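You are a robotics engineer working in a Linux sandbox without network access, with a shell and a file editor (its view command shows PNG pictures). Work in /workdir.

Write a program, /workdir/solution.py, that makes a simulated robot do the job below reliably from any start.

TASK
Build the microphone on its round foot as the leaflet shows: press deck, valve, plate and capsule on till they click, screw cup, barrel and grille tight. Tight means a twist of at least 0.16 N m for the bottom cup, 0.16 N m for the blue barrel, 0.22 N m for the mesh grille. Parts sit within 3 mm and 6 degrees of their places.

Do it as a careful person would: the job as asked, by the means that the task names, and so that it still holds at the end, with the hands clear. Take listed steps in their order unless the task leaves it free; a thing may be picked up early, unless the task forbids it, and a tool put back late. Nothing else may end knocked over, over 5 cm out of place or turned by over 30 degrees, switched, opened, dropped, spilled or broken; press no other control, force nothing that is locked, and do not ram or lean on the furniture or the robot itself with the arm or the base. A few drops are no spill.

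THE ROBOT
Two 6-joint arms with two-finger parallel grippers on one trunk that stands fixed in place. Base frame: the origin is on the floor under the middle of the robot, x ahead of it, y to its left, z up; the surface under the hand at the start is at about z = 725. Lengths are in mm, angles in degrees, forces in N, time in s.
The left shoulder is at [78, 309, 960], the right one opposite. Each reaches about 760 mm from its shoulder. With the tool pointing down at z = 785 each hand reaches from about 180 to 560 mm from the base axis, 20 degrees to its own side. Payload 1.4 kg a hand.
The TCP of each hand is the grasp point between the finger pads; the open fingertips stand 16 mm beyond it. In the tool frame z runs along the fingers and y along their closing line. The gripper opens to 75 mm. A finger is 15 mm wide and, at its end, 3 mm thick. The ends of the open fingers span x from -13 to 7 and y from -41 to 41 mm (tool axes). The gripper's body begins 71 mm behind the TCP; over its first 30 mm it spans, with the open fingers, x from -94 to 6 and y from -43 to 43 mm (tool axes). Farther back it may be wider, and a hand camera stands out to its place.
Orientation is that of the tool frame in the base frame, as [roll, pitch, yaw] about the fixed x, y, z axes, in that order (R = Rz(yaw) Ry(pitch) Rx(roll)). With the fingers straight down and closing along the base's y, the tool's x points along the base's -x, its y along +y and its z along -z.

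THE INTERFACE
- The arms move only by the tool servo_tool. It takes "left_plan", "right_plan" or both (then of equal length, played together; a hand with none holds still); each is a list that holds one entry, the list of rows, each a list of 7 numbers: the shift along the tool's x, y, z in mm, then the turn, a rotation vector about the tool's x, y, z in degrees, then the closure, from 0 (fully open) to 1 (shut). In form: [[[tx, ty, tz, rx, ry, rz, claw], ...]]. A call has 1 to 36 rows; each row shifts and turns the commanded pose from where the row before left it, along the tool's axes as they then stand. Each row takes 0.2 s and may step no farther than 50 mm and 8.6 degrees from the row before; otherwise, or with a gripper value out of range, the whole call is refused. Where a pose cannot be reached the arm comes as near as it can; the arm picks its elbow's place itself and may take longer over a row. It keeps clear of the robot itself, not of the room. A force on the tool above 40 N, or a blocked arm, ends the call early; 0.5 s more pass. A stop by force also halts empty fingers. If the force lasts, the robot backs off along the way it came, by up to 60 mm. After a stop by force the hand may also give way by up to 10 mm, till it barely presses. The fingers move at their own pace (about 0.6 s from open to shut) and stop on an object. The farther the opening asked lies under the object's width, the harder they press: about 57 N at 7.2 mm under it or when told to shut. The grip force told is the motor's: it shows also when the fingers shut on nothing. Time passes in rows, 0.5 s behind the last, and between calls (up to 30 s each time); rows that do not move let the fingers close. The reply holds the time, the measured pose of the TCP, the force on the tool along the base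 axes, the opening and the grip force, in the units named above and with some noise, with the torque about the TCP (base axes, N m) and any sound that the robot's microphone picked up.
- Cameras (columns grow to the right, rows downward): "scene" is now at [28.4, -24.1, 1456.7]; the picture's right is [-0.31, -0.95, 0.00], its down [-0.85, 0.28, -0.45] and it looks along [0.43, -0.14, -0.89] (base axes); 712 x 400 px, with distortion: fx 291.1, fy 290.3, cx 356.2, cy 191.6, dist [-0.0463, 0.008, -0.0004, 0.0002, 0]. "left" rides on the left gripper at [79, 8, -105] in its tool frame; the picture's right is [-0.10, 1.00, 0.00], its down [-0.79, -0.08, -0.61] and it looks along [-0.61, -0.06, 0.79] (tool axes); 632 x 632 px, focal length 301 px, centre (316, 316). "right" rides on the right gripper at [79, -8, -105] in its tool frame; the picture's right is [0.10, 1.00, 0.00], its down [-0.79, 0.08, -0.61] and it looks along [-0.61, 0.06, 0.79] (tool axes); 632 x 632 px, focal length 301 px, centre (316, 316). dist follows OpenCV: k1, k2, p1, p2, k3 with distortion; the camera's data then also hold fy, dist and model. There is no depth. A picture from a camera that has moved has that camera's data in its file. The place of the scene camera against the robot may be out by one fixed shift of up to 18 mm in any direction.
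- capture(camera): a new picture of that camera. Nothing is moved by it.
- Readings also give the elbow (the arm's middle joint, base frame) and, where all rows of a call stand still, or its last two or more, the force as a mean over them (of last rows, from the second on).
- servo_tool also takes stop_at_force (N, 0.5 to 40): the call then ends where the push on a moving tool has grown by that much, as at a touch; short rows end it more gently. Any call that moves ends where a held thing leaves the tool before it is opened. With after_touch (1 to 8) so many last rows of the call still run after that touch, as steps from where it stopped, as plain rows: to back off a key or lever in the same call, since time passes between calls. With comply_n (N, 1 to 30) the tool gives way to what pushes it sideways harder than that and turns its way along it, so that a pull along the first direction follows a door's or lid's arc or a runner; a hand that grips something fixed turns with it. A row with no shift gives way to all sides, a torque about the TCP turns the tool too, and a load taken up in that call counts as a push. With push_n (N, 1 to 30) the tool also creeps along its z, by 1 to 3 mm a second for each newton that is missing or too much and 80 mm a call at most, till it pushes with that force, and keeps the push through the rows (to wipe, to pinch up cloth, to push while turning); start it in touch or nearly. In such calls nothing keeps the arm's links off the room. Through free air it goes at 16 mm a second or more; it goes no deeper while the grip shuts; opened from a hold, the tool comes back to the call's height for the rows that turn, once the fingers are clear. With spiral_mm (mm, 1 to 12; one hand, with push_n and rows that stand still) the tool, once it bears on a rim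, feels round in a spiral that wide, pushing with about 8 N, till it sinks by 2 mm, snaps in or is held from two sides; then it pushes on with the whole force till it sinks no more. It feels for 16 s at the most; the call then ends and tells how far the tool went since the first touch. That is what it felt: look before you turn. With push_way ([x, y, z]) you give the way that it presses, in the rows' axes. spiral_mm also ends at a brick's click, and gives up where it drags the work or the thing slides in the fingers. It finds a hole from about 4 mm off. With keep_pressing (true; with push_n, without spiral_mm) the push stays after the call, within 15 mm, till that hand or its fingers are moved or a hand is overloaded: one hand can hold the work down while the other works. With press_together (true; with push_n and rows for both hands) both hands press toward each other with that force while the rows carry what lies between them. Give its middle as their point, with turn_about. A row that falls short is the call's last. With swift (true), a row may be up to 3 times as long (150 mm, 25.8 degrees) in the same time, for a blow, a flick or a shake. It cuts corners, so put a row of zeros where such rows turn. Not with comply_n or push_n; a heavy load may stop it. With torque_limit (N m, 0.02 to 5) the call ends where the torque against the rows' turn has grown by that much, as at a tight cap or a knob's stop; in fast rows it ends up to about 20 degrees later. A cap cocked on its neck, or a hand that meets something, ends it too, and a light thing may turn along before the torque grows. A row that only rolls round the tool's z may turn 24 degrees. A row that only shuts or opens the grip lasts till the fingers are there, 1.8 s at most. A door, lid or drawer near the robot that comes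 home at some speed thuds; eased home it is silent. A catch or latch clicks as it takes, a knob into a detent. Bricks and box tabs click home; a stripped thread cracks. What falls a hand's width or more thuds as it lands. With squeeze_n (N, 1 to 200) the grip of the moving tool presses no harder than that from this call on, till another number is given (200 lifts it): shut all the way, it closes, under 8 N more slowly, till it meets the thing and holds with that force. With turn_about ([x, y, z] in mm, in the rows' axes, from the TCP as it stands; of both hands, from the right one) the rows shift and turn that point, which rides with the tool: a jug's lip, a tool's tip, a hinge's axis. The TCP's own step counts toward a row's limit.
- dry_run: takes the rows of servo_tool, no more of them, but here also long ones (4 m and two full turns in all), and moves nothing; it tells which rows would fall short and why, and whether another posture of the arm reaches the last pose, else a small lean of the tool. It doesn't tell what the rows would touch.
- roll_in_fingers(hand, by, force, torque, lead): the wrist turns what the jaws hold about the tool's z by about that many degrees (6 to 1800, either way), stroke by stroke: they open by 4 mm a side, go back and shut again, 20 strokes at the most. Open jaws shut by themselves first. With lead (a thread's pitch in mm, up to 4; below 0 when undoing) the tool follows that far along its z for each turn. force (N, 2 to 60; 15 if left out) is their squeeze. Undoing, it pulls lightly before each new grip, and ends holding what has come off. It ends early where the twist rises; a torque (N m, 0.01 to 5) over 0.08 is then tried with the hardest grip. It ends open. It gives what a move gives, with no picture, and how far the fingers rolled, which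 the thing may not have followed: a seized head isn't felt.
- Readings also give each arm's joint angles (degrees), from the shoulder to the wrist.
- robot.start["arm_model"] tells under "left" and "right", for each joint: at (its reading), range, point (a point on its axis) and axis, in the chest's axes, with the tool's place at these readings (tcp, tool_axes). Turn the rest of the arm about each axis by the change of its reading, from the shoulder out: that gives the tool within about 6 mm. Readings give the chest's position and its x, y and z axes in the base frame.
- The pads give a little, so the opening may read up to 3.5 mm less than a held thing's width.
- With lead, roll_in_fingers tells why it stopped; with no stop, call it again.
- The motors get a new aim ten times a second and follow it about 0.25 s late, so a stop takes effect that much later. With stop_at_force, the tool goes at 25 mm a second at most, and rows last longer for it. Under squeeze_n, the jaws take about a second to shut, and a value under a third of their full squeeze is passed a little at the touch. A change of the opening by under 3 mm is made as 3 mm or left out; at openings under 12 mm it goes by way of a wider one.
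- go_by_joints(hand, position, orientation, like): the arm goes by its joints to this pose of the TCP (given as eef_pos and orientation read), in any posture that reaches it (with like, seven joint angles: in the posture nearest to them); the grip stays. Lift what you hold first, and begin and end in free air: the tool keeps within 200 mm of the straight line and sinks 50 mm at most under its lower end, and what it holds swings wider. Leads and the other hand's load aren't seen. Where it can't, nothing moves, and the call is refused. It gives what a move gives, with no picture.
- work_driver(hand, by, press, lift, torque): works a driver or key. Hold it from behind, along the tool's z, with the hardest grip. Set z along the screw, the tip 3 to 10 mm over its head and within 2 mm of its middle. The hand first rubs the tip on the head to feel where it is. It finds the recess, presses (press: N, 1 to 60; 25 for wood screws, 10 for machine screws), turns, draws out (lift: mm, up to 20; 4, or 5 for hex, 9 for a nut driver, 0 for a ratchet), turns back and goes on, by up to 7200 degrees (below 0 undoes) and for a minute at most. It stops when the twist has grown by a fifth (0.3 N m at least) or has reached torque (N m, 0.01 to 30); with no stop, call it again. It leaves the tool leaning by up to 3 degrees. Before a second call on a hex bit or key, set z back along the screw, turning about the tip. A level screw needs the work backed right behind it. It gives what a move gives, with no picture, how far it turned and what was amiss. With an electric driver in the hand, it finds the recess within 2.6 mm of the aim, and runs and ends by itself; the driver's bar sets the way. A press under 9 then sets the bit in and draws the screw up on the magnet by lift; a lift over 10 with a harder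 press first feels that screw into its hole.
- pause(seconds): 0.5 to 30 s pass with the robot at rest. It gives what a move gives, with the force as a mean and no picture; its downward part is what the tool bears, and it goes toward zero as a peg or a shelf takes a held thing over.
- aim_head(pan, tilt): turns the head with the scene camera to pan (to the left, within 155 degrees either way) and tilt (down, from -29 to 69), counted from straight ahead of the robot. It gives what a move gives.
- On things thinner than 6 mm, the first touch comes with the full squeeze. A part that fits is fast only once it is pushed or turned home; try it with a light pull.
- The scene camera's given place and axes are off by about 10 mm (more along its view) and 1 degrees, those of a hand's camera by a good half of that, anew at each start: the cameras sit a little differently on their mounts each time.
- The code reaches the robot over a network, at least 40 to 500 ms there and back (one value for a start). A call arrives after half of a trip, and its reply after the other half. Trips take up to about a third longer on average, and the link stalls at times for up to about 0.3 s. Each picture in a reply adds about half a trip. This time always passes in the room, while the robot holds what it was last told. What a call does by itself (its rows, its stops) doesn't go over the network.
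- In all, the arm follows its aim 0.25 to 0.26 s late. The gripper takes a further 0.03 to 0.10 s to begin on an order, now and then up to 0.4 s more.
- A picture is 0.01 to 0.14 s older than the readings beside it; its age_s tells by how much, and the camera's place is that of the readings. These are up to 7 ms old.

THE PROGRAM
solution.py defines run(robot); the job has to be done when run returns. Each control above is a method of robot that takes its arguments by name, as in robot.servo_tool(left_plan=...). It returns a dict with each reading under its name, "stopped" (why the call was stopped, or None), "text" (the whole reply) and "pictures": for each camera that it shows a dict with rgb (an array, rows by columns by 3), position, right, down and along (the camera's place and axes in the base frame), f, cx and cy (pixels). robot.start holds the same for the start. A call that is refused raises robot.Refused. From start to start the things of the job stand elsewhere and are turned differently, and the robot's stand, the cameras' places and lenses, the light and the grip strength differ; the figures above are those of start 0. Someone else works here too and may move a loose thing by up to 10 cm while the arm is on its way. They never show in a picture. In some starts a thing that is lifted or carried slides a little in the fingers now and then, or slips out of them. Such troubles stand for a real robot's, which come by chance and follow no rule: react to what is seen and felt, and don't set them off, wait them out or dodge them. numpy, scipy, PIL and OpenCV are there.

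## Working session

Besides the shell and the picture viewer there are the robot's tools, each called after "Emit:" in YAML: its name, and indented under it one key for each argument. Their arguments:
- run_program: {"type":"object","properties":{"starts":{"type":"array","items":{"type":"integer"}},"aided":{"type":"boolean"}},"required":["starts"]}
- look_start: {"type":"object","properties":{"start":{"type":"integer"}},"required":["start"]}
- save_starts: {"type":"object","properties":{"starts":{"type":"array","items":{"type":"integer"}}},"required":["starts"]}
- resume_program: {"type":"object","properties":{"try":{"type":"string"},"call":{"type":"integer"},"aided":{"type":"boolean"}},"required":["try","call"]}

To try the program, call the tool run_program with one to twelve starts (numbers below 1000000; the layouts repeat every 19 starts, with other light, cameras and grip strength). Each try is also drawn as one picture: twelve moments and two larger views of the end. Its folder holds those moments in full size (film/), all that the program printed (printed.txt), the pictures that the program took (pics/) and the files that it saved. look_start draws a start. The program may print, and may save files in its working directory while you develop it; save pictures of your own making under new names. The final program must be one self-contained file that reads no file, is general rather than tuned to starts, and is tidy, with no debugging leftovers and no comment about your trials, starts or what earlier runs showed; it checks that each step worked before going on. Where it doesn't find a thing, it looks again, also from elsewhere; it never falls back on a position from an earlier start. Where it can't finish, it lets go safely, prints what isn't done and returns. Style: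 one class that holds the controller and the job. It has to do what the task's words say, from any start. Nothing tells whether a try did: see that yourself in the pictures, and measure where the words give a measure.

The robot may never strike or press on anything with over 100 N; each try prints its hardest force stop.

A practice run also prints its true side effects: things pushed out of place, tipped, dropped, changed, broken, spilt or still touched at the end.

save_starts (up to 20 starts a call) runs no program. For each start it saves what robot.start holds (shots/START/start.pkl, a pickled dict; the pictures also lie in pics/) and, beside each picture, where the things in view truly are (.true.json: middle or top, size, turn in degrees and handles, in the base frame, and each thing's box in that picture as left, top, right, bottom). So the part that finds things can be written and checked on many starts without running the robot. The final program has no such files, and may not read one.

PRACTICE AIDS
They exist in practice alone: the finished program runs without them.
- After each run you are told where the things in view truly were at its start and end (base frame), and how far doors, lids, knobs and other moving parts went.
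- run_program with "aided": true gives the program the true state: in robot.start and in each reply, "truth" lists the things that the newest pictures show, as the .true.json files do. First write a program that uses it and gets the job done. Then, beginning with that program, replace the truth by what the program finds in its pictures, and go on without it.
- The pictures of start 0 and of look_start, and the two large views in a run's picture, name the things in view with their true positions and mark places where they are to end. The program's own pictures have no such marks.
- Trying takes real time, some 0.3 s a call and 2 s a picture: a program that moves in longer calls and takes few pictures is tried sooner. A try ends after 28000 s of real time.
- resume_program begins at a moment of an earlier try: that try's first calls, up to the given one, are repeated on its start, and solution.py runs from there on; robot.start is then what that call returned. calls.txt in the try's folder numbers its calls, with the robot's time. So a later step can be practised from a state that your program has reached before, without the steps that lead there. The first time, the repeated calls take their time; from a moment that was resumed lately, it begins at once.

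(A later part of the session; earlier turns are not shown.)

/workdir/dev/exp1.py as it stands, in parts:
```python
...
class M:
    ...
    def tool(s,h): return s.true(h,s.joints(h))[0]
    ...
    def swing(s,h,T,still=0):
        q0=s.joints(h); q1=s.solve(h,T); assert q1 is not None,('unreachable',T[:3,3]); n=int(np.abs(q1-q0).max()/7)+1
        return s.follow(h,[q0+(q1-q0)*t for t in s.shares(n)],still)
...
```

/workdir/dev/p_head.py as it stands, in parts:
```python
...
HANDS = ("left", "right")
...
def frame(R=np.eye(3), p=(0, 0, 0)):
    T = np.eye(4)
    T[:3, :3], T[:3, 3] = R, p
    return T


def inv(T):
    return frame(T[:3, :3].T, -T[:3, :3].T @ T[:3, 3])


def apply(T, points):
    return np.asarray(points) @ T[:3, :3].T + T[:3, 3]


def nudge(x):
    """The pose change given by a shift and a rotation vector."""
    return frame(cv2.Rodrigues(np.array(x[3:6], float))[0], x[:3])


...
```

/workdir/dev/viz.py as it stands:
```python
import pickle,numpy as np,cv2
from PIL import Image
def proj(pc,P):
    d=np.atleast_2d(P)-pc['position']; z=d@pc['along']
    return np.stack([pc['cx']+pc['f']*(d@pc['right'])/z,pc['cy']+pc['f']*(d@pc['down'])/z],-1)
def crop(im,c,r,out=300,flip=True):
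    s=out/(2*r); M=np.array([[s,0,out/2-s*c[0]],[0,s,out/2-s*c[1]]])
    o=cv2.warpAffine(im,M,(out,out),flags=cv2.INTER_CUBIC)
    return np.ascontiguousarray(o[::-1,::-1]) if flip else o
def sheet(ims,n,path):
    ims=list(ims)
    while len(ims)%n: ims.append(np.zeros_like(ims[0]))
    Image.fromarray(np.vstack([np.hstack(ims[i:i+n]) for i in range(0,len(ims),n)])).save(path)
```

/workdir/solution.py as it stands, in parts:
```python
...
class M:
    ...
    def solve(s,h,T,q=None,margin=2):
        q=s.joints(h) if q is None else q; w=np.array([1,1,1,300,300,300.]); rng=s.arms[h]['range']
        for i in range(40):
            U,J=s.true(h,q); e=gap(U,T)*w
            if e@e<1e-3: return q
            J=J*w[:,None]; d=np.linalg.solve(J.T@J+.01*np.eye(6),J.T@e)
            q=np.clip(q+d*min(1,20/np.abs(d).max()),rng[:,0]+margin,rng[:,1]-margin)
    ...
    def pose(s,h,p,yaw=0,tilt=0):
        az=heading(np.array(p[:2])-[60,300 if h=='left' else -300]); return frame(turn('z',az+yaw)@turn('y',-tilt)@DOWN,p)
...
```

```bash
cd /workdir; cat > /tmp/t.py <<'E'
import sys,pickle
sys.argv=['x']
src=open('/workdir/solution.py').read(); exec(src)
class R: start=pickle.load(open('/workdir/shots/0/start.pkl','rb'))
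m=M(R)
print(m.arms['right']['range'], m.arms['right']['at'])
for yaw,tilt in [(0,0),(90,0),(-90,0),(45,0),(-45,30),(0,45),(0,30),(45,30)]:
    print(yaw,tilt,m.solve('right',m.pose('right',[320,-25,885],yaw,tilt)))
E
python3 /tmp/t.py
```

```text
[[-148.  173.]
 [ -88.  118.]
 [   2.  175.]
 [ -88.   88.]
 [   2.  178.]
 [-118.  118.]] [18.3 16.4 91.1 72.4 89.4 17.9]
0 0 [46.2 38.6 75.2 68.9 90.9 -2.8]
90 0 [ 52.6  29.   90.3  63.3  90.9 -86.5]
-90 0 [39.6 29.4 89.9 63.4 90.9 80.6]
45 0 [ 50.4  35.7  79.8  67.1  90.9 -43.6]
-45 30 [ 51.1  17.1 108.3  36.3 113.3  43.3]
0 45 [ 45.9   4.2 132.8   0.3  90.3  -2.3]
0 30 [ 46.   12.6 115.6  24.3  90.5  -2.5]
45 30 [ 40.9  17.6 107.9  37.   68.  -48.8]
```

```bash
cd /workdir; sed -i "s/q1=s.solve(h,T); assert q1/q1=s.solve(h,T,np.array([heading(T[:2,3]-[60,300 if h=='left' else -300]),20,90,60,90,0.])); assert q1/" dev/exp1.py
cat dev/p_head.py dev/exp1.py /tmp/job.py > solution.py; python3 /tmp/fake.py 2>&1 | tail -40
```

```text
  grip 0 75.1 0.2 30.2
  grip 47 75.1 0.0 34.2
  grip 20 75.1 0.0 35.0
  grip 0 75.1 0.0 35.8
  grip 50 75.1 0.0 36.6
  truth foot [587.0, 15.0, 761.0] 109.0 0 [737.0, 786.0]
  settle left 41.2 [2.3 3.5 3.1] [-0.2 -0.6  1.1] dq [-0.28 -0.55  0.58 -0.59  0.62  0.48] [ 1.  1. -1.  1. -1. -1.]
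  settle left 42.2 [-3.3 -6.1 -5.1] [ 0.3  0.8 -1.7] dq [ 0.49  0.98 -1.07  0.96 -0.95 -0.81] [-1. -1.  1. -1.  1.  1.]
  settle left 43.2 [4.4 7.4 6.3] [-0.3 -1.1  2.1] dq [-0.6  -1.2   1.29 -1.2   1.2   1.  ] [ 1.  1. -1.  1. -1. -1.]
  settle left 44.2 [-4.2 -7.5 -6.3] [ 0.4  1.1 -2.1] dq [ 0.6  1.2 -1.3  1.2 -1.2 -1. ] [-1. -1.  1. -1.  1.  1.]
  settle left 45.2 [4.4 7.4 6.3] [-0.3 -1.1  2.1] dq [-0.6  -1.2   1.29 -1.2   1.2   1.  ] [ 1.  1. -1.  1. -1. -1.]
  settle left 48.2 [ 0. -0.  0.] [-0.  0. -0.] dq [-0.    0.   -0.01  0.01 -0.   -0.  ] [ 1.  1. -1.  1. -1. -1.]
 left t 48.2 [587.  15. 774.] z [ 33.7 -18.2 -42.6] F [-1.0, -0.5, -0.4] [0.0, -0.01, 0.04] w 75.1 aim-q [ 0.   0.1 -0.1  0.   0.  -0. ]
  grip 0 75.1 0.0 49.0
gripped left t 50.2 [587.  15. 774.] z [ 33.7 -18.2 -42.6] F [-1.0, -0.5, -0.4] [0.0, -0.01, 0.04] w 75.1 aim-q [ 0.   0.1 -0.1  0.   0.  -0. ]
lifted left t 53.4 [579.   18.9 855.7] z [ 34.5 -18.7 -41.8] F [-1.0, -0.5, -0.4] [0.0, -0.01, 0.04] w 75.1 aim-q [ 0.   0.1 -0.1  0.   0.  -0. ]
  truth foot [587.0, 15.0, 761.0] 109.0 0 [737.0, 786.0]
over left t 57.6 [260.7  66.2 846.2] z [ 13.5 -35.8 -42.6] F [-1.0, -0.5, -0.4] [0.0, -0.01, 0.04] w 75.1 aim-q [ 0.   0.1 -0.  -0.   0.  -0. ]
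  truth foot [587.0, 15.0, 761.0] 109.0 0 [737.0, 786.0]
near left t 60.6 [263.   67.7 769.4] z [ 14.5 -35.1 -42.9] F [-1.0, -0.5, -0.4] [0.0, -0.01, 0.04] w 75.1 aim-q [ 0.   0.1 -0.1 -0.   0.  -0. ]
down left t 62.0 [268.1  58.8 769.7] z [ 14.2 -36.5 -41.8] F [-1.0, -0.5, -0.4] [0.0, -0.01, 0.04] w 75.1 aim-q [ 0.   0.1 -0.1 -0.   0.  -0. ]
down left t 63.4 [260.9  66.  760.2] z [ 13.5 -35.8 -42.6] F [-1.0, -0.5, -0.4] [0.0, -0.01, 0.04] w 75.1 aim-q [-0.   0.1 -0.1 -0.   0.  -0. ]
down left t 64.8 [268.1  58.8 759.6] z [ 14.2 -36.5 -41.8] F [-1.0, -0.5, -0.4] [0.0, -0.01, 0.04] w 75.1 aim-q [-0.   0.1 -0.1 -0.   0.  -0. ]
down left t 66.2 [268.1  58.8 754.6] z [ 14.2 -36.5 -41.8] F [-1.0, -0.5, -0.4] [0.0, -0.01, 0.04] w 75.1 aim-q [-0.   0.1 -0.1 -0.   0.  -0. ]
  grip 50 75.1 0.0 67.0
open left t 67.0 [268.1  58.8 754.6] z [ 14.2 -36.5 -41.8] F [-1.0, -0.5, -0.4] [0.0, -0.01, 0.04] w 75.1 aim-q [-0.   0.1 -0.1 -0.   0.  -0. ]
  truth foot [587.0, 15.0, 761.0] 109.0 0 [737.0, 786.0]
```

Emit:
run_program:
  starts: [0]
  aided: true

```text
start 0: the program ran to its end; ended at 64 s after 57 calls; force stops 2, the hardest at 46 N; side effects: none; picture: runs/007_start0/film.png
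truly, at the start (base frame, mm): round microphone foot middle [587.0, 15.0, 761.0], turned 109.0 degrees; copper transformer middle [575.0, 206.0, 748.0], turned -156.0 degrees; green circuit card middle [411.0, 198.0, 767.0], turned -90.0 degrees; red trim ring middle [491.0, -331.0, 741.0], turned -9.0 degrees; yellow windscreen middle [317.0, -329.0, 752.0], turned 78.0 degrees; bottom cup middle [456.0, 195.0, 751.0], turned -91.0 degrees; valve deck middle [472.0, 75.0, 752.0], turned -8.0 degrees; slim glass valve middle [533.0, 149.0, 746.0], turned 127.0 degrees; blue barrel middle [306.0, 177.0, 748.0], turned 4.0 degrees; capsule plate middle [478.0, -167.0, 748.0], turned -105.0 degrees; gold capsule middle [323.0, -13.0, 733.0], turned 161.0 degrees; mesh grille middle [379.0, -227.0, 761.0], turned 10.0 degrees; teal t-shirt middle [503.0, 465.0, 760.0], its own corners (two of the hem, then the upper outer ends) [[423.0, 471.0, 727.0], [502.0, 491.0, 726.0], [521.0, 367.0, 726.0], [443.0, 538.0, 728.0]], the middle of its top edge [596.0, 413.0, 727.0], 18% lying open; microphone parts board middle [520.0, -30.0, 737.0], turned -90.0 degrees; red synth plug middle [400.0, -426.0, 744.0], turned 0.0 degrees; red synth plug middle [437.0, -426.0, 744.0], turned 0.0 degrees
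truly, at the end (base frame, mm): round microphone foot middle [236.0, 99.0, 749.0], turned 78.0 degrees; copper transformer middle [571.0, 206.0, 748.0], turned -155.0 degrees; green circuit card middle [407.0, 198.0, 767.0], turned -90.0 degrees; red trim ring middle [489.0, -331.0, 741.0], turned -9.0 degrees; yellow windscreen middle [317.0, -329.0, 752.0], turned 78.0 degrees; bottom cup middle [452.0, 195.0, 751.0], turned -91.0 degrees; valve deck middle [308.0, 163.0, 740.0], turned -126.0 degrees; slim glass valve middle [529.0, 150.0, 746.0], turned 127.0 degrees; blue barrel middle [232.0, 537.0, 749.0], turned 102.0 degrees; capsule plate middle [475.0, -167.0, 748.0], turned -104.0 degrees; gold capsule middle [323.0, -13.0, 733.0], turned 161.0 degrees; mesh grille middle [377.0, -228.0, 761.0], turned 10.0 degrees; microphone parts board middle [517.0, -30.0, 737.0], turned -90.0 degrees; red synth plug middle [400.0, -426.0, 744.0], turned 0.0 degrees; red synth plug middle [437.0, -426.0, 744.0], turned 0.0 degrees
6.0] 110.0 4 [735.0, 796.0]
over left t 54.0 [238.8  97.9 809.8] z [  8.7 -28.3 -49.1] F [4.0, -3.1, -13.4] [0.03, 0.05, 0.01] w 25.5 aim-q [ 0.6 -3.9 -0.8 -4.8 -2.3 -0.5]
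  truth foot [244.0, 95.0, 793.0] 81.0 29 [731.0, 855.0]
   ! 50 servo_tool 56.6 stopped in row 9 (left hand): the force on the tool passed its limit at 46 N (the readings are from after the stop); the commanded pose is now the measured one {'stops so far': '1, the hardest at 46 N', 'stopped in row 9 (left hand)': 'the force on the tool passed its limit at 46 N (the readings are from after the stop); the commanded pose is now the measured one'}
near left t 56.6 [234.5  98.6 765.7] z [  8.7 -29.5 -48.3] F [-0.7, -1.4, 1.1] [0.3, -0.24, 0.17] w 25.5 aim-q [  0.8   6.2  -0.2 -14.4  -1.3  -0.1]
   ! 51 servo_tool 58.0 None {'stops so far': '1, the hardest at 46 N'}
down left t 58.0 [234.7  98.3 765.2] z [  8.7 -29.5 -48.3] F [-4.7, 6.7, 11.4] [-0.02, -0.04, 0.03] w 25.5 aim-q [  0.7   7.6  -1.3 -16.   -1.4  -1. ]
   ! 52 servo_tool 59.4 None {'stops so far': '1, the hardest at 46 N'}
down left t 59.4 [234.7  98.3 764.8] z [  8.7 -29.5 -48.4] F [-5.7, 9.4, 19.6] [0.17, -0.01, 0.02] w 25.5 aim-q [  0.8   9.2  -1.2 -17.7  -1.4  -1. ]
   ! 53 servo_tool 60.9 None {'stops so far': '1, the hardest at 46 N'}
down left t 60.9 [234.6  98.6 763.8] z [  8.7 -29.4 -48.4] F [-7.1, 11.1, 31.1] [0.44, -0.04, 0.07] w 25.5 aim-q [  0.8  10.6  -1.2 -19.2  -1.4  -1. ]
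   ! 54 servo_tool 62.1 stopped in row 3 (left hand): the force on the tool passed its limit at 42 N (the readings are from after the stop); the commanded pose is now the measured one {'stops so far': '2, the hardest at 46 N', 'stopped in row 3 (left hand)': 'the force on the tool passed its limit at 42 N (the readings are from after the stop); the commanded pose is now the measured one'}
down left t 62.1 [234.3  98.4 765.1] z [  8.4 -29.7 -48.3] F [-2.6, 2.3, 11.4] [0.36, -0.32, 0.11] w 25.5 aim-q [  1.   12.7  -1.2 -21.3  -0.9  -0.8]
   ! 55 servo_tool 63.1 None {'stops so far': '2, the hardest at 46 N'}
  grip 50 50.3 0.1 63.1
open left t 63.1 [233.3  99.3 763.3] z [  8.2 -29.4 -48.5] F [-0.8, 0.6, 2.1] [-0.01, 0.02, 0.01] w 50.3 aim-q [  1.   12.3  -1.1 -21.4  -0.9  -0.8]
   ! 56 servo_tool 63.9 None {'left hand out of reach, approached as far as the arm can': "row 1 (row 1: the arm would meet the robot's body; short by 9.0 mm and 1.0 degrees)", 'stops so far': '2, the hardest at 46 N'}
  truth foot [236.0, 99.0, 749.0] 78.0 0 [725.0, 774.0]
```

```bash
cd /workdir; head -32 runs/007_start0/printed.txt; ls runs/007_start0/pics | head -50
```

```text
   ! 2 servo_tool 7.2 None {'right hand out of reach, approached as far as the arm can': 'row 9 (row 9: the arm would meet the other arm; short by 7.0 mm and 2.0 degrees)'}
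   ! 5 servo_tool 9.6 None {'right hand out of reach, approached as far as the arm can': 'row 7 (row 7: the arm would meet the other arm; short by 1.0 mm and 7.0 degrees)'}
   ! 7 servo_tool 14.9 None {'right hand out of reach, approached as far as the arm can': 'row 22 (row 22: joint 6 at its end (1 is at the shoulder); short by 1.0 mm and 3.0 degrees)'}
   ! 9 servo_tool 16.4 None {'right hand out of reach, approached as far as the arm can': 'row 1 (row 1: joint 6 at its end (1 is at the shoulder); short by 9.0 mm and 7.0 degrees)'}
   ! 12 servo_tool 17.7 None {'right hand out of reach, approached as far as the arm can': 'row 1 (row 1: joint 6 at its end (1 is at the shoulder); short by 2.0 mm and 8.0 degrees)'}
   ! 14 servo_tool 18.7 None {'right hand out of reach, approached as far as the arm can': 'row 1 (row 1: joint 6 at its end (1 is at the shoulder); short by 4.0 mm and 8.0 degrees)'}
  grip 0 0.0 40.8 20.0
   ! 19 servo_tool 21.2 None {'right hand out of reach, approached as far as the arm can': 'row 1 (row 1: joint 6 at its end (1 is at the shoulder); short by 4.0 mm and 8.0 degrees)'}
  grip 47 47.0 0.1 22.2
  grip 20 20.0 0.0 23.5
  grip 0 0.0 43.6 24.7
  grip 50 49.6 0.0 25.9
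  truth foot [587.0, 15.0, 761.0] 109.0 0 [737.0, 786.0]
  settle left 31.0 [ 3.6  0.3 -4.1] [-0.1 -0.2  0.1] dq [-0.22  0.97 -0.68 -0.49 -0.08 -0.07] [ 1.  1. -1. -1.  1.  1.]
  settle left 32.0 [ 0.6 -1.  -0.6] [ 0.  -0.1 -0. ] dq [ 0.09  0.24 -0.24 -0.08  0.11  0.02] [-1.  1. -1. -1. -1. -1.]
  settle left 33.0 [-0.   1.2 -1.4] [-0.   0.2  0.1] dq [-0.14  0.12  0.05 -0.01 -0.09  0.06] [ 1.  1. -1. -1.  1. -1.]
  settle left 34.0 [ 0.3 -0.5  2.4] [ 0.1 -0.3 -0.1] dq [ 0.09 -0.27  0.01  0.05  0.17 -0.14] [-1.  1.  1. -1. -1.  1.]
  settle left 35.1 [0.9 0.5 1.9] [-0.1 -0.2  0.1] dq [-0.09 -0.22  0.07 -0.09  0.   -0.01] [ 1. -1.  1.  1.  1. -1.]
  settle left 38.2 [-4.3  2.2 -4.6] [0.5 1.1 0.1] dq [-0.01  0.13  0.23  0.86 -0.05  0.15] [ 1.  1. -1.  1.  1.  1.]
  settle left 39.2 [-1.   2.6 -1.6] [0.2 0.3 0.2] dq [-0.15 -0.06  0.33  0.12  0.1   0.  ] [ 1.  1.  1.  1. -1.  1.]
  settle left 40.3 [-2.8 -1.  -2.2] [ 0.1  0.4 -0.3] dq [ 0.18  0.01  0.32  0.03 -0.12 -0.02] [-1. -1.  1.  1.  1.  1.]
  settle left 41.3 [-0.3  1.7 -0.8] [0.2 0.1 0.1] dq [-0.11 -0.04  0.18  0.05  0.08 -0.02] [ 1. -1.  1.  1. -1.  1.]
  settle left 42.3 [-1.9 -1.6 -0.7] [ 0.1  0.1 -0.4] dq [ 0.21 -0.02  0.14  0.04 -0.12 -0.14] [-1. -1.  1.  1.  1.  1.]
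 left t 43.4 [587.   13.2 774.7] z [ 33.9 -18.5 -42.3] F [3.5, -2.5, 2.9] [-0.03, 0.1, 0.0] w 49.6 aim-q [ 0.1 -0.1  1.1  1.4 -0.4 -0.7]
  grip 0 25.2 57.2 44.8
gripped left t 46.0 [587.2  12.4 776.4] z [ 34.  -18.6 -42.2] F [3.1, -1.9, 1.5] [0.02, 0.04, -0.03] w 25.2 aim-q [ 0.   0.1  1.1  1.4 -0.5 -0.3]
lifted left t 49.3 [557.4  32.8 785.4] z [ 29.  -15.5 -46.9] F [4.1, -2.7, -12.1] [-0.15, -0.39, -0.04] w 24.8 aim-q [-0.2 -5.2 -1.9  0.8  0.7  0.7]
  truth foot [554.0, 33.0, 766.0] 110.0 4 [735.0, 796.0]
over left t 54.0 [238.8  97.9 809.8] z [  8.7 -28.3 -49.1] F [4.0, -3.1, -13.4] [0.03, 0.05, 0.01] w 25.5 aim-q [ 0.6 -3.9 -0.8 -4.8 -2.3 -0.5]
  truth foot [244.0, 95.0, 793.0] 81.0 29 [731.0, 855.0]
   ! 50 servo_tool 56.6 stopped in row 9 (left hand): the force on the tool passed its limit at 46 N (the readings are from after the stop); the commanded pose is now the measured one {'stops so far': '1, the hardest at 46 N', 'stopped in row 9 (left hand)': 'the force on the tool passed its limit at 46 N (the readings are from after the stop); the commanded pose is now the measured one'}
near left t 56.6 [234.5  98.6 765.7] z [  8.7 -29.5 -48.3] F [-0.7, -1.4, 1.1] [0.3, -0.24, 0.17] w 25.5 aim-q [  0.8   6.2  -0.2 -14.4  -1.3  -0.1]
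000_left.json
000_left.png
000_right.json
000_right.png
000_scene.json
000_scene.png
004_left.json
004_left.png
005_right.json
005_right.png
007_left.json
007_left.png
010_left.json
010_left.png
012_left.json
012_left.png
013_right.json
013_right.png
015_left.json
015_left.png
017_left.json
017_left.png
020_right.json
020_right.png
021_left.json
021_left.png
024_left.json
024_left.png
026_left.json
026_left.png
028_left.json
028_left.png
032_left.json
032_left.png
041_left.json
041_left.png
049_left.json
049_left.png
052_left.json
052_left.png
055_left.json
055_left.png
057_left.json
057_left.png
067_left.json
067_left.png
```

View /workdir/runs/007_start0/film.png

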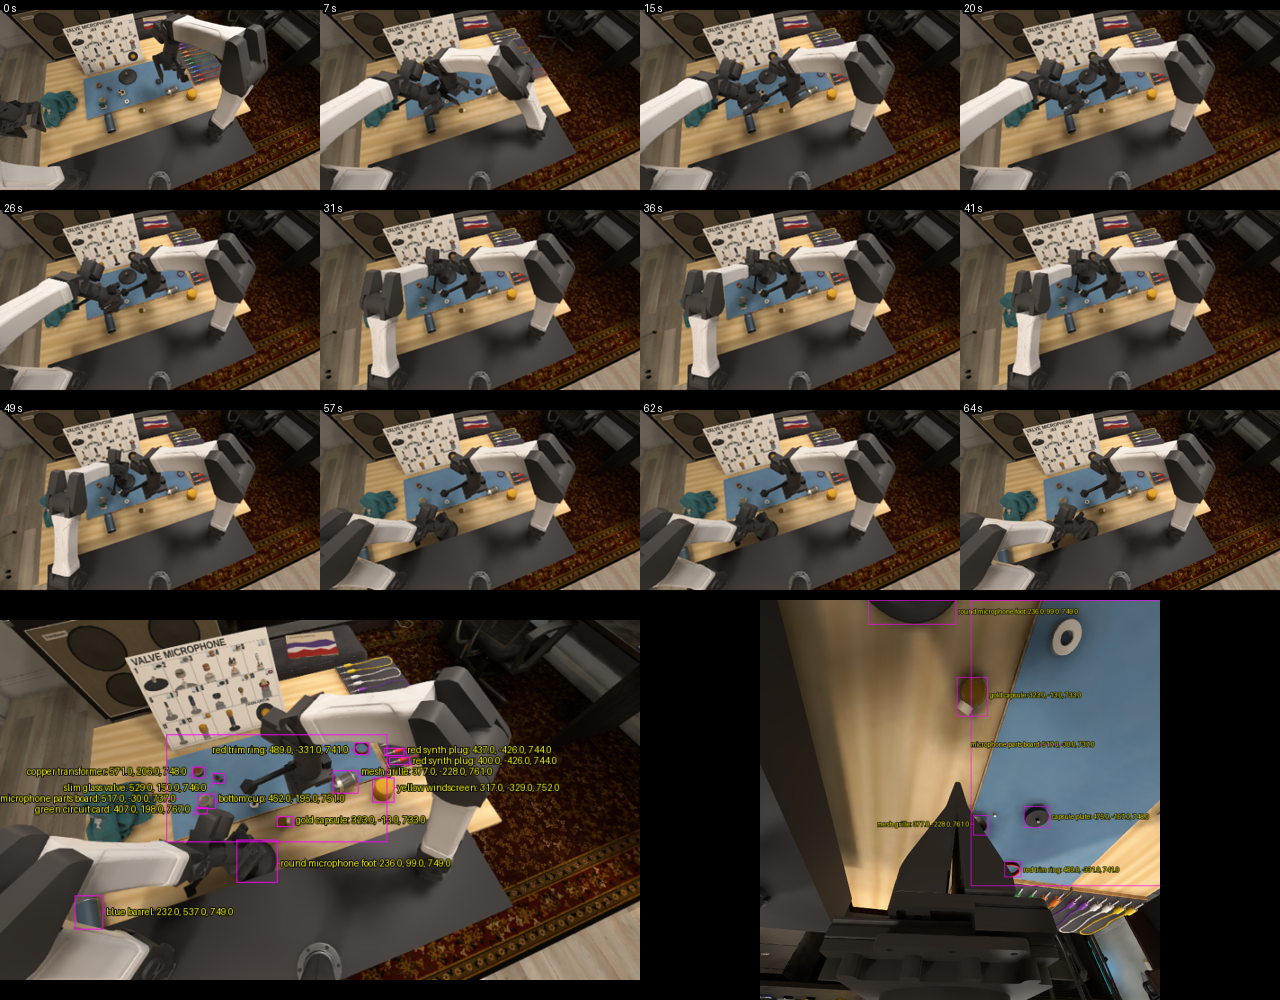

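```bash
cd /workdir; python3 -c "
import sys; sys.path.insert(0,'dev')
from viz import *
ims=[(255*(np.array(Image.open(f'runs/007_start0/pics/{n}.png').convert('RGB'))/255.)**.6).astype(np.uint8)[::-1,::-1] for n in ['004_left','007_left','010_left','012_left','015_left','021_left']]
sheet([i[100:632,50:582] for i in ims],3,'/tmp/a.png')
ims=[(255*(np.array(Image.open(f'runs/007_start0/pics/{n}.png').convert('RGB'))/255.)**.6).astype(np.uint8)[::-1,::-1] for n in ['004_left','024_left','026_left','028_left','052_left','057_left']]
sheet([i[0:480,50:582] for i in ims],3,'/tmp/b.png')
"
```

```text
(no output)
```

View /tmp/a.png

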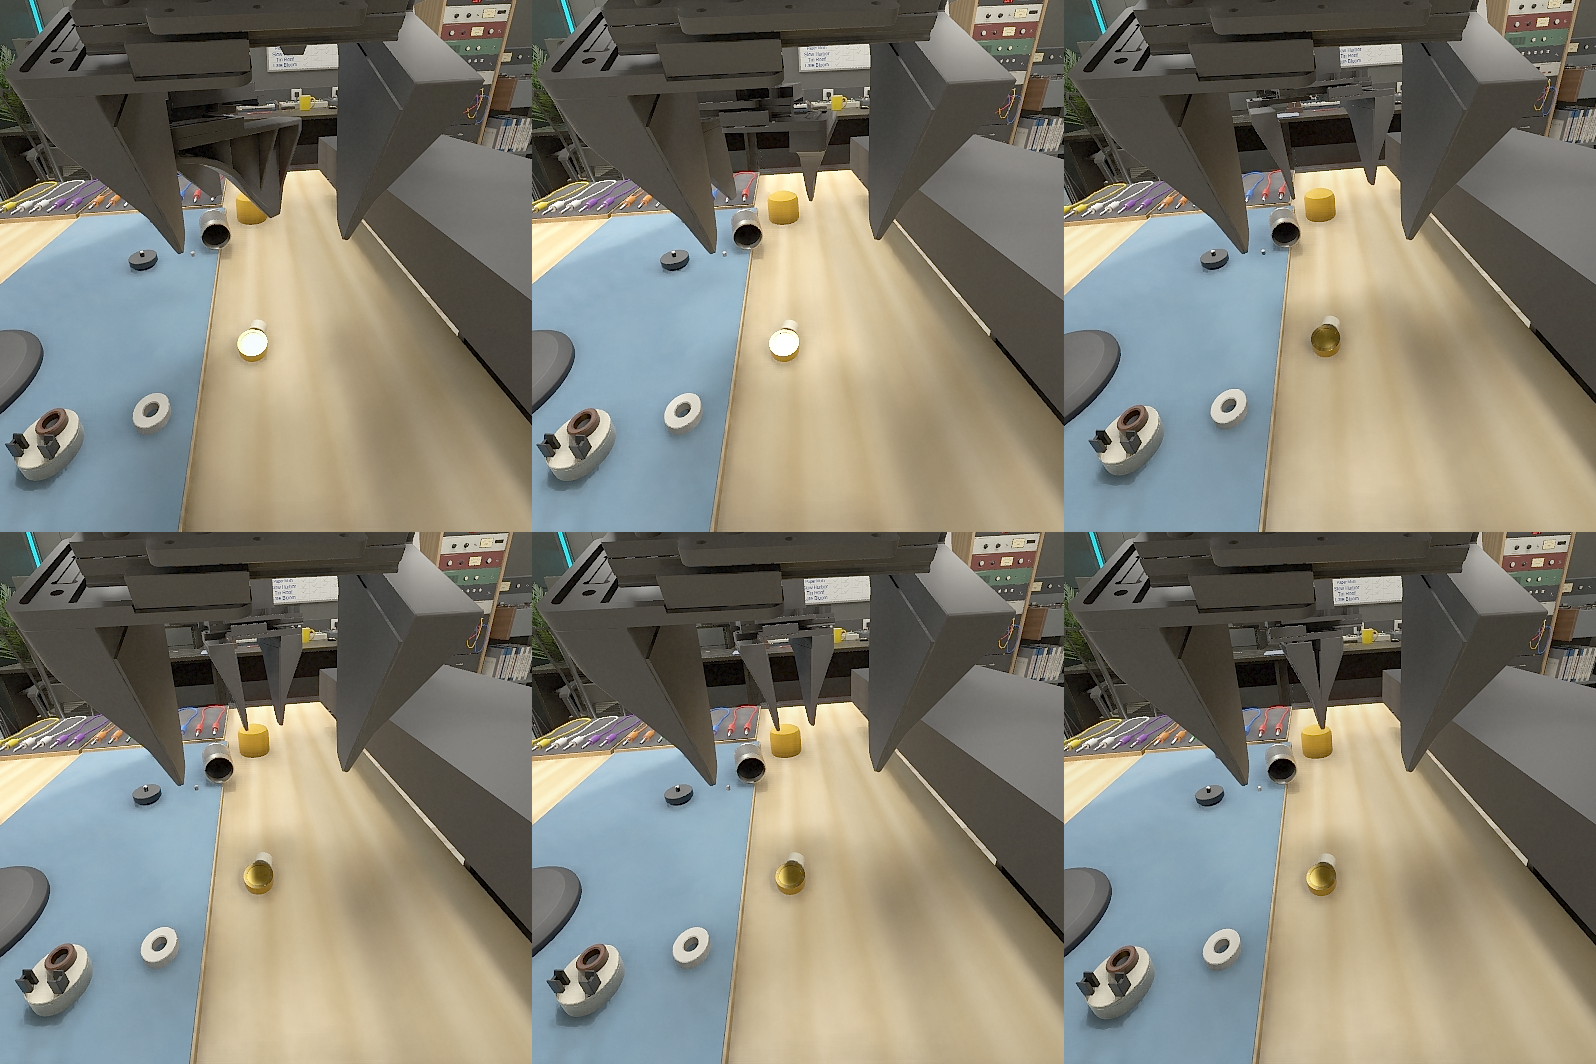

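View /tmp/b.png

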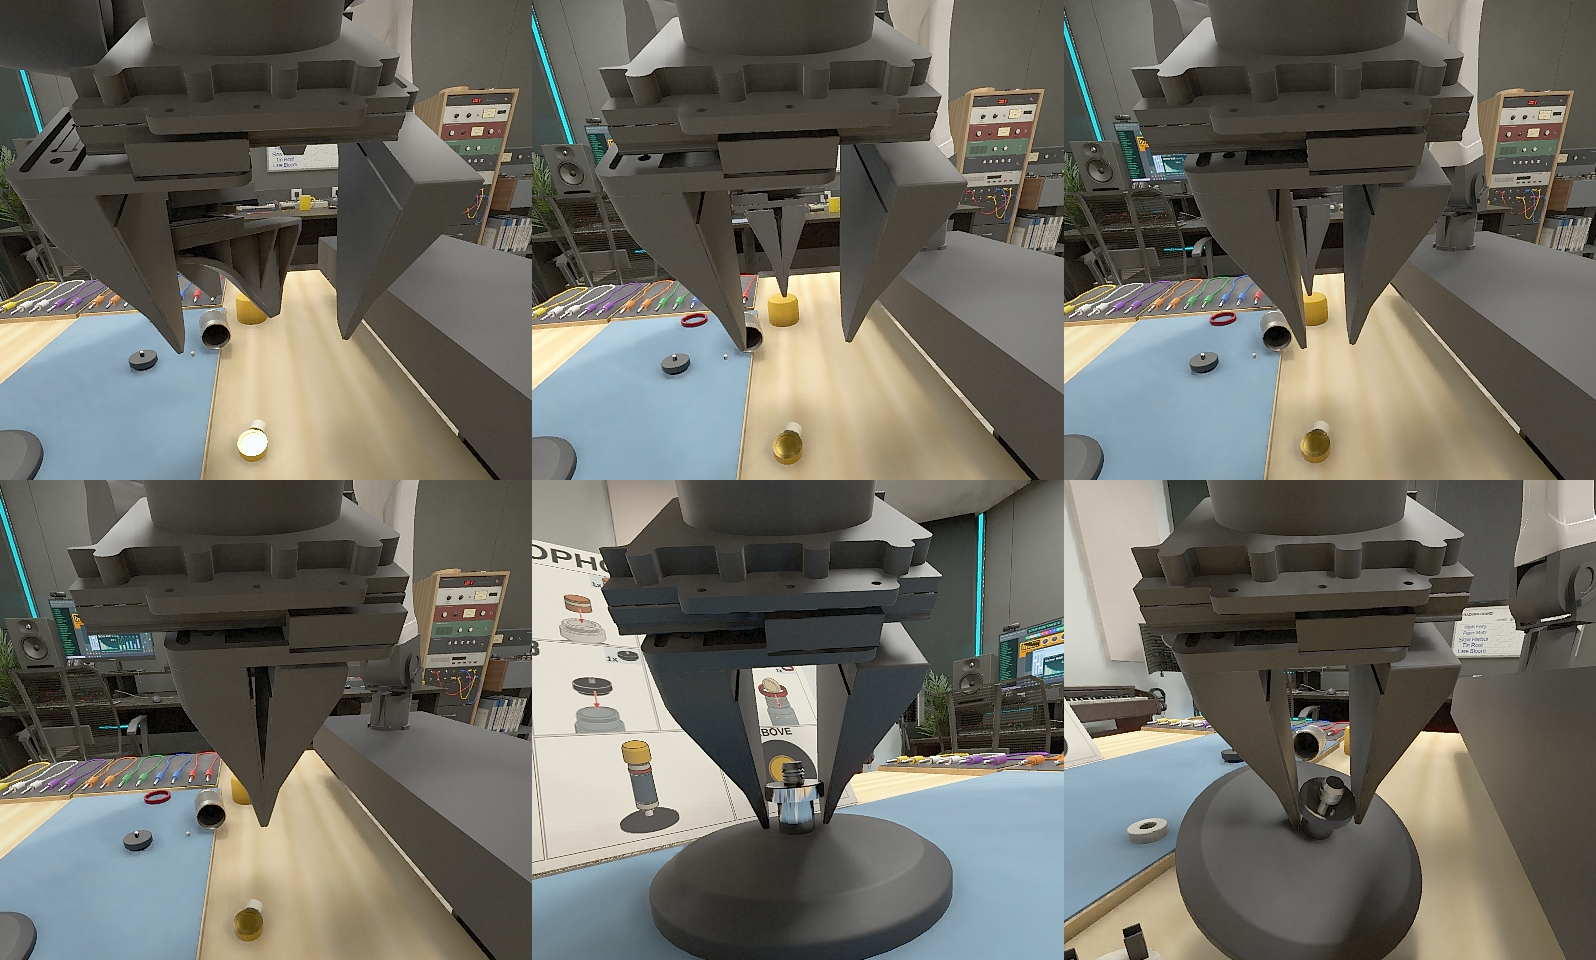

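```bash
cd /workdir; cat > /tmp/g1.py <<'E'
import sys; sys.path.insert(0,'/workdir/dev')
from off import *
exec(open('/workdir/dev/p_head.py').read()); exec(open('/workdir/dev/exp1.py').read())
log=pickle.load(open('/workdir/runs/007_start0/log.pkl','rb'))
class R: start=log[0][2]
m=M(R)
MT={'left':frame(cv2.Rodrigues(np.radians([-28.43,-31.37,91.83]))[0],[79,8,-105])@nudge(np.r_[-2.1,-2.8,-1.3,np.radians([-.4,.3,.2])]),
    'right':frame(cv2.Rodrigues(np.radians([-30.58,-27.78,81.13]))[0],[79,-8,-105])@nudge(np.r_[2.6,-3.4,5.2,np.radians([0,-.2,-.1])])}
pics=[]
for n,k,o,tag in log:
    if 'left_eef_pos' in o: m.reply=o
    if n=='capture':
        h=k['camera']; pics.append(dict(h=h,tag=tag,pic=o['pictures'][h],T={a:m.tool(a) for a in HANDS},w={a:m.reply[a+'_gripper_width'] for a in HANDS}))
if __name__=='__main__':
    ims=[]
    p=pics[0]; C=p['T']['left']@MT['left']; X=inv(C)@p['T']['right']
    print(X, inv(X)[:3,3])
    # rectify onto plane y=+-37.5
    for p,ax,val in [(pics[0],1,None),(pics[3],0,0)]:
        C=p['T']['left']@MT['left']; X=inv(C)@p['T']['right']; eye=inv(X)[:3,3]; print(eye)
        if val is None: val=np.sign(eye[1])*38
        a,z=np.meshgrid(np.arange(-110,70,.25) if ax==1 else np.arange(-90,90,.25),np.arange(-130,30,.25))
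        P=np.stack([a,0*a+val,z],-1) if ax==1 else np.stack([0*a+val,a,z],-1)
        Q=apply(X,P); uv=315.5+300.9*Q[...,:2]/Q[...,2:]
        im=cv2.remap((255*(p['pic']['rgb']/255.)**.5).astype(np.uint8),uv.astype(np.float32),None,cv2.INTER_CUBIC)
        for g in range(0,720,40): im[::4,g]=(255,255,0)
        for g in range(0,640,40): im[g,::4]=(255,255,0)
        im[520,:]=(255,0,0); im[:,440 if ax==1 else 360]=(255,0,0)
        ims.append(im)
    sheet(ims,2,'/tmp/a.png')
E
python3 /tmp/g1.py
```

```text
[[ -0.7  -0.7  -0.   22.6]
 [  0.3  -0.2  -0.9  23.8]
 [  0.6  -0.6   0.4 265.2]
 [  0.    0.    0.    1. ]] [-163.3  193.9  -84.5]
[-163.3  193.9  -84.5]
[264.6  72.9 -83.6]
```

View /tmp/a.png

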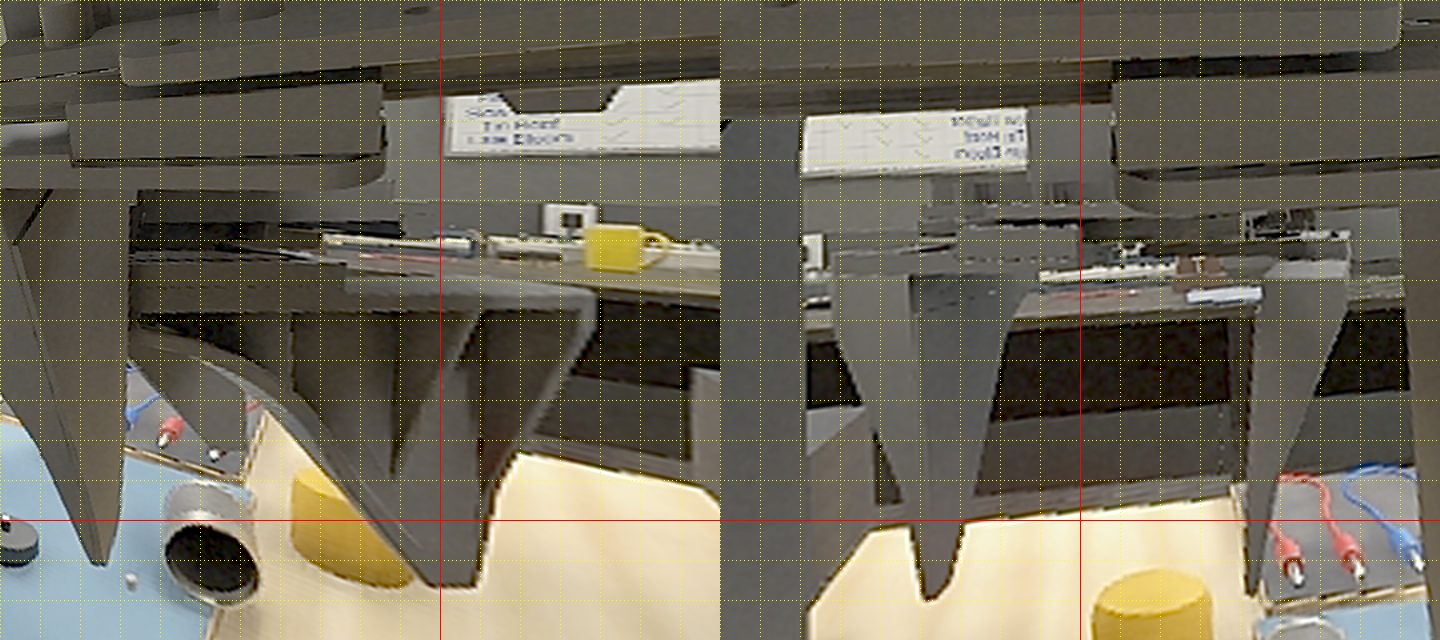

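```bash
cd /workdir; cat > /tmp/g2.py <<'E'
exec(open('/tmp/g1.py').read().split("if __name__")[0])
print([(i,p['h'],p['tag'],p['w'][p['h']]) for i,p in enumerate(pics)])
ims=[]
for i in (0,9,12):
    p=pics[i]; im=(255*(p['pic']['rgb']/255.)**.5).astype(np.uint8)
    x0,y0,z=210,270,5
    im=cv2.resize(im[y0:y0+130,x0:x0+310],None,fx=z,fy=z,interpolation=cv2.INTER_CUBIC)
    for g in range(0,310,10): im[::6,g*z+2]=(255,255,0); cv2.putText(im,str(x0+g),(g*z,12),0,.4,(255,0,0),1)
    for g in range(0,130,10): im[g*z+2,::6]=(255,255,0); cv2.putText(im,str(y0+g),(0,g*z+6),0,.4,(255,0,0),1)
    ims.append(im)
sheet(ims[:2],1,'/tmp/a.png')
E
python3 /tmp/g2.py
```

```text
[(0, 'left', 'gripper', 75.1), (1, 'right', 'own', 75.1), (2, 'left', 'gripper', 75.1), (3, 'left', 'gripper', 75.1), (4, 'left', 'gripper', 74.7), (5, 'right', 'own', 30.3), (6, 'left', 'gripper', 74.7), (7, 'left', 'gripper', 75.1), (8, 'right', 'own', 0.0), (9, 'left', 'gripper', 75.1), (10, 'left', 'own', 47.0), (11, 'left', 'own', 20.0), (12, 'left', 'own', 0.0), (13, 'left', 'foot', 49.6), (14, 'left', 'foot', 49.6), (15, 'left', 'foot', 49.6), (16, 'left', 'foot held', 25.2), (17, 'left', 'foot held', 24.8), (18, 'left', 'foot held', 25.5), (19, 'left', 'foot', 50.3)]
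```

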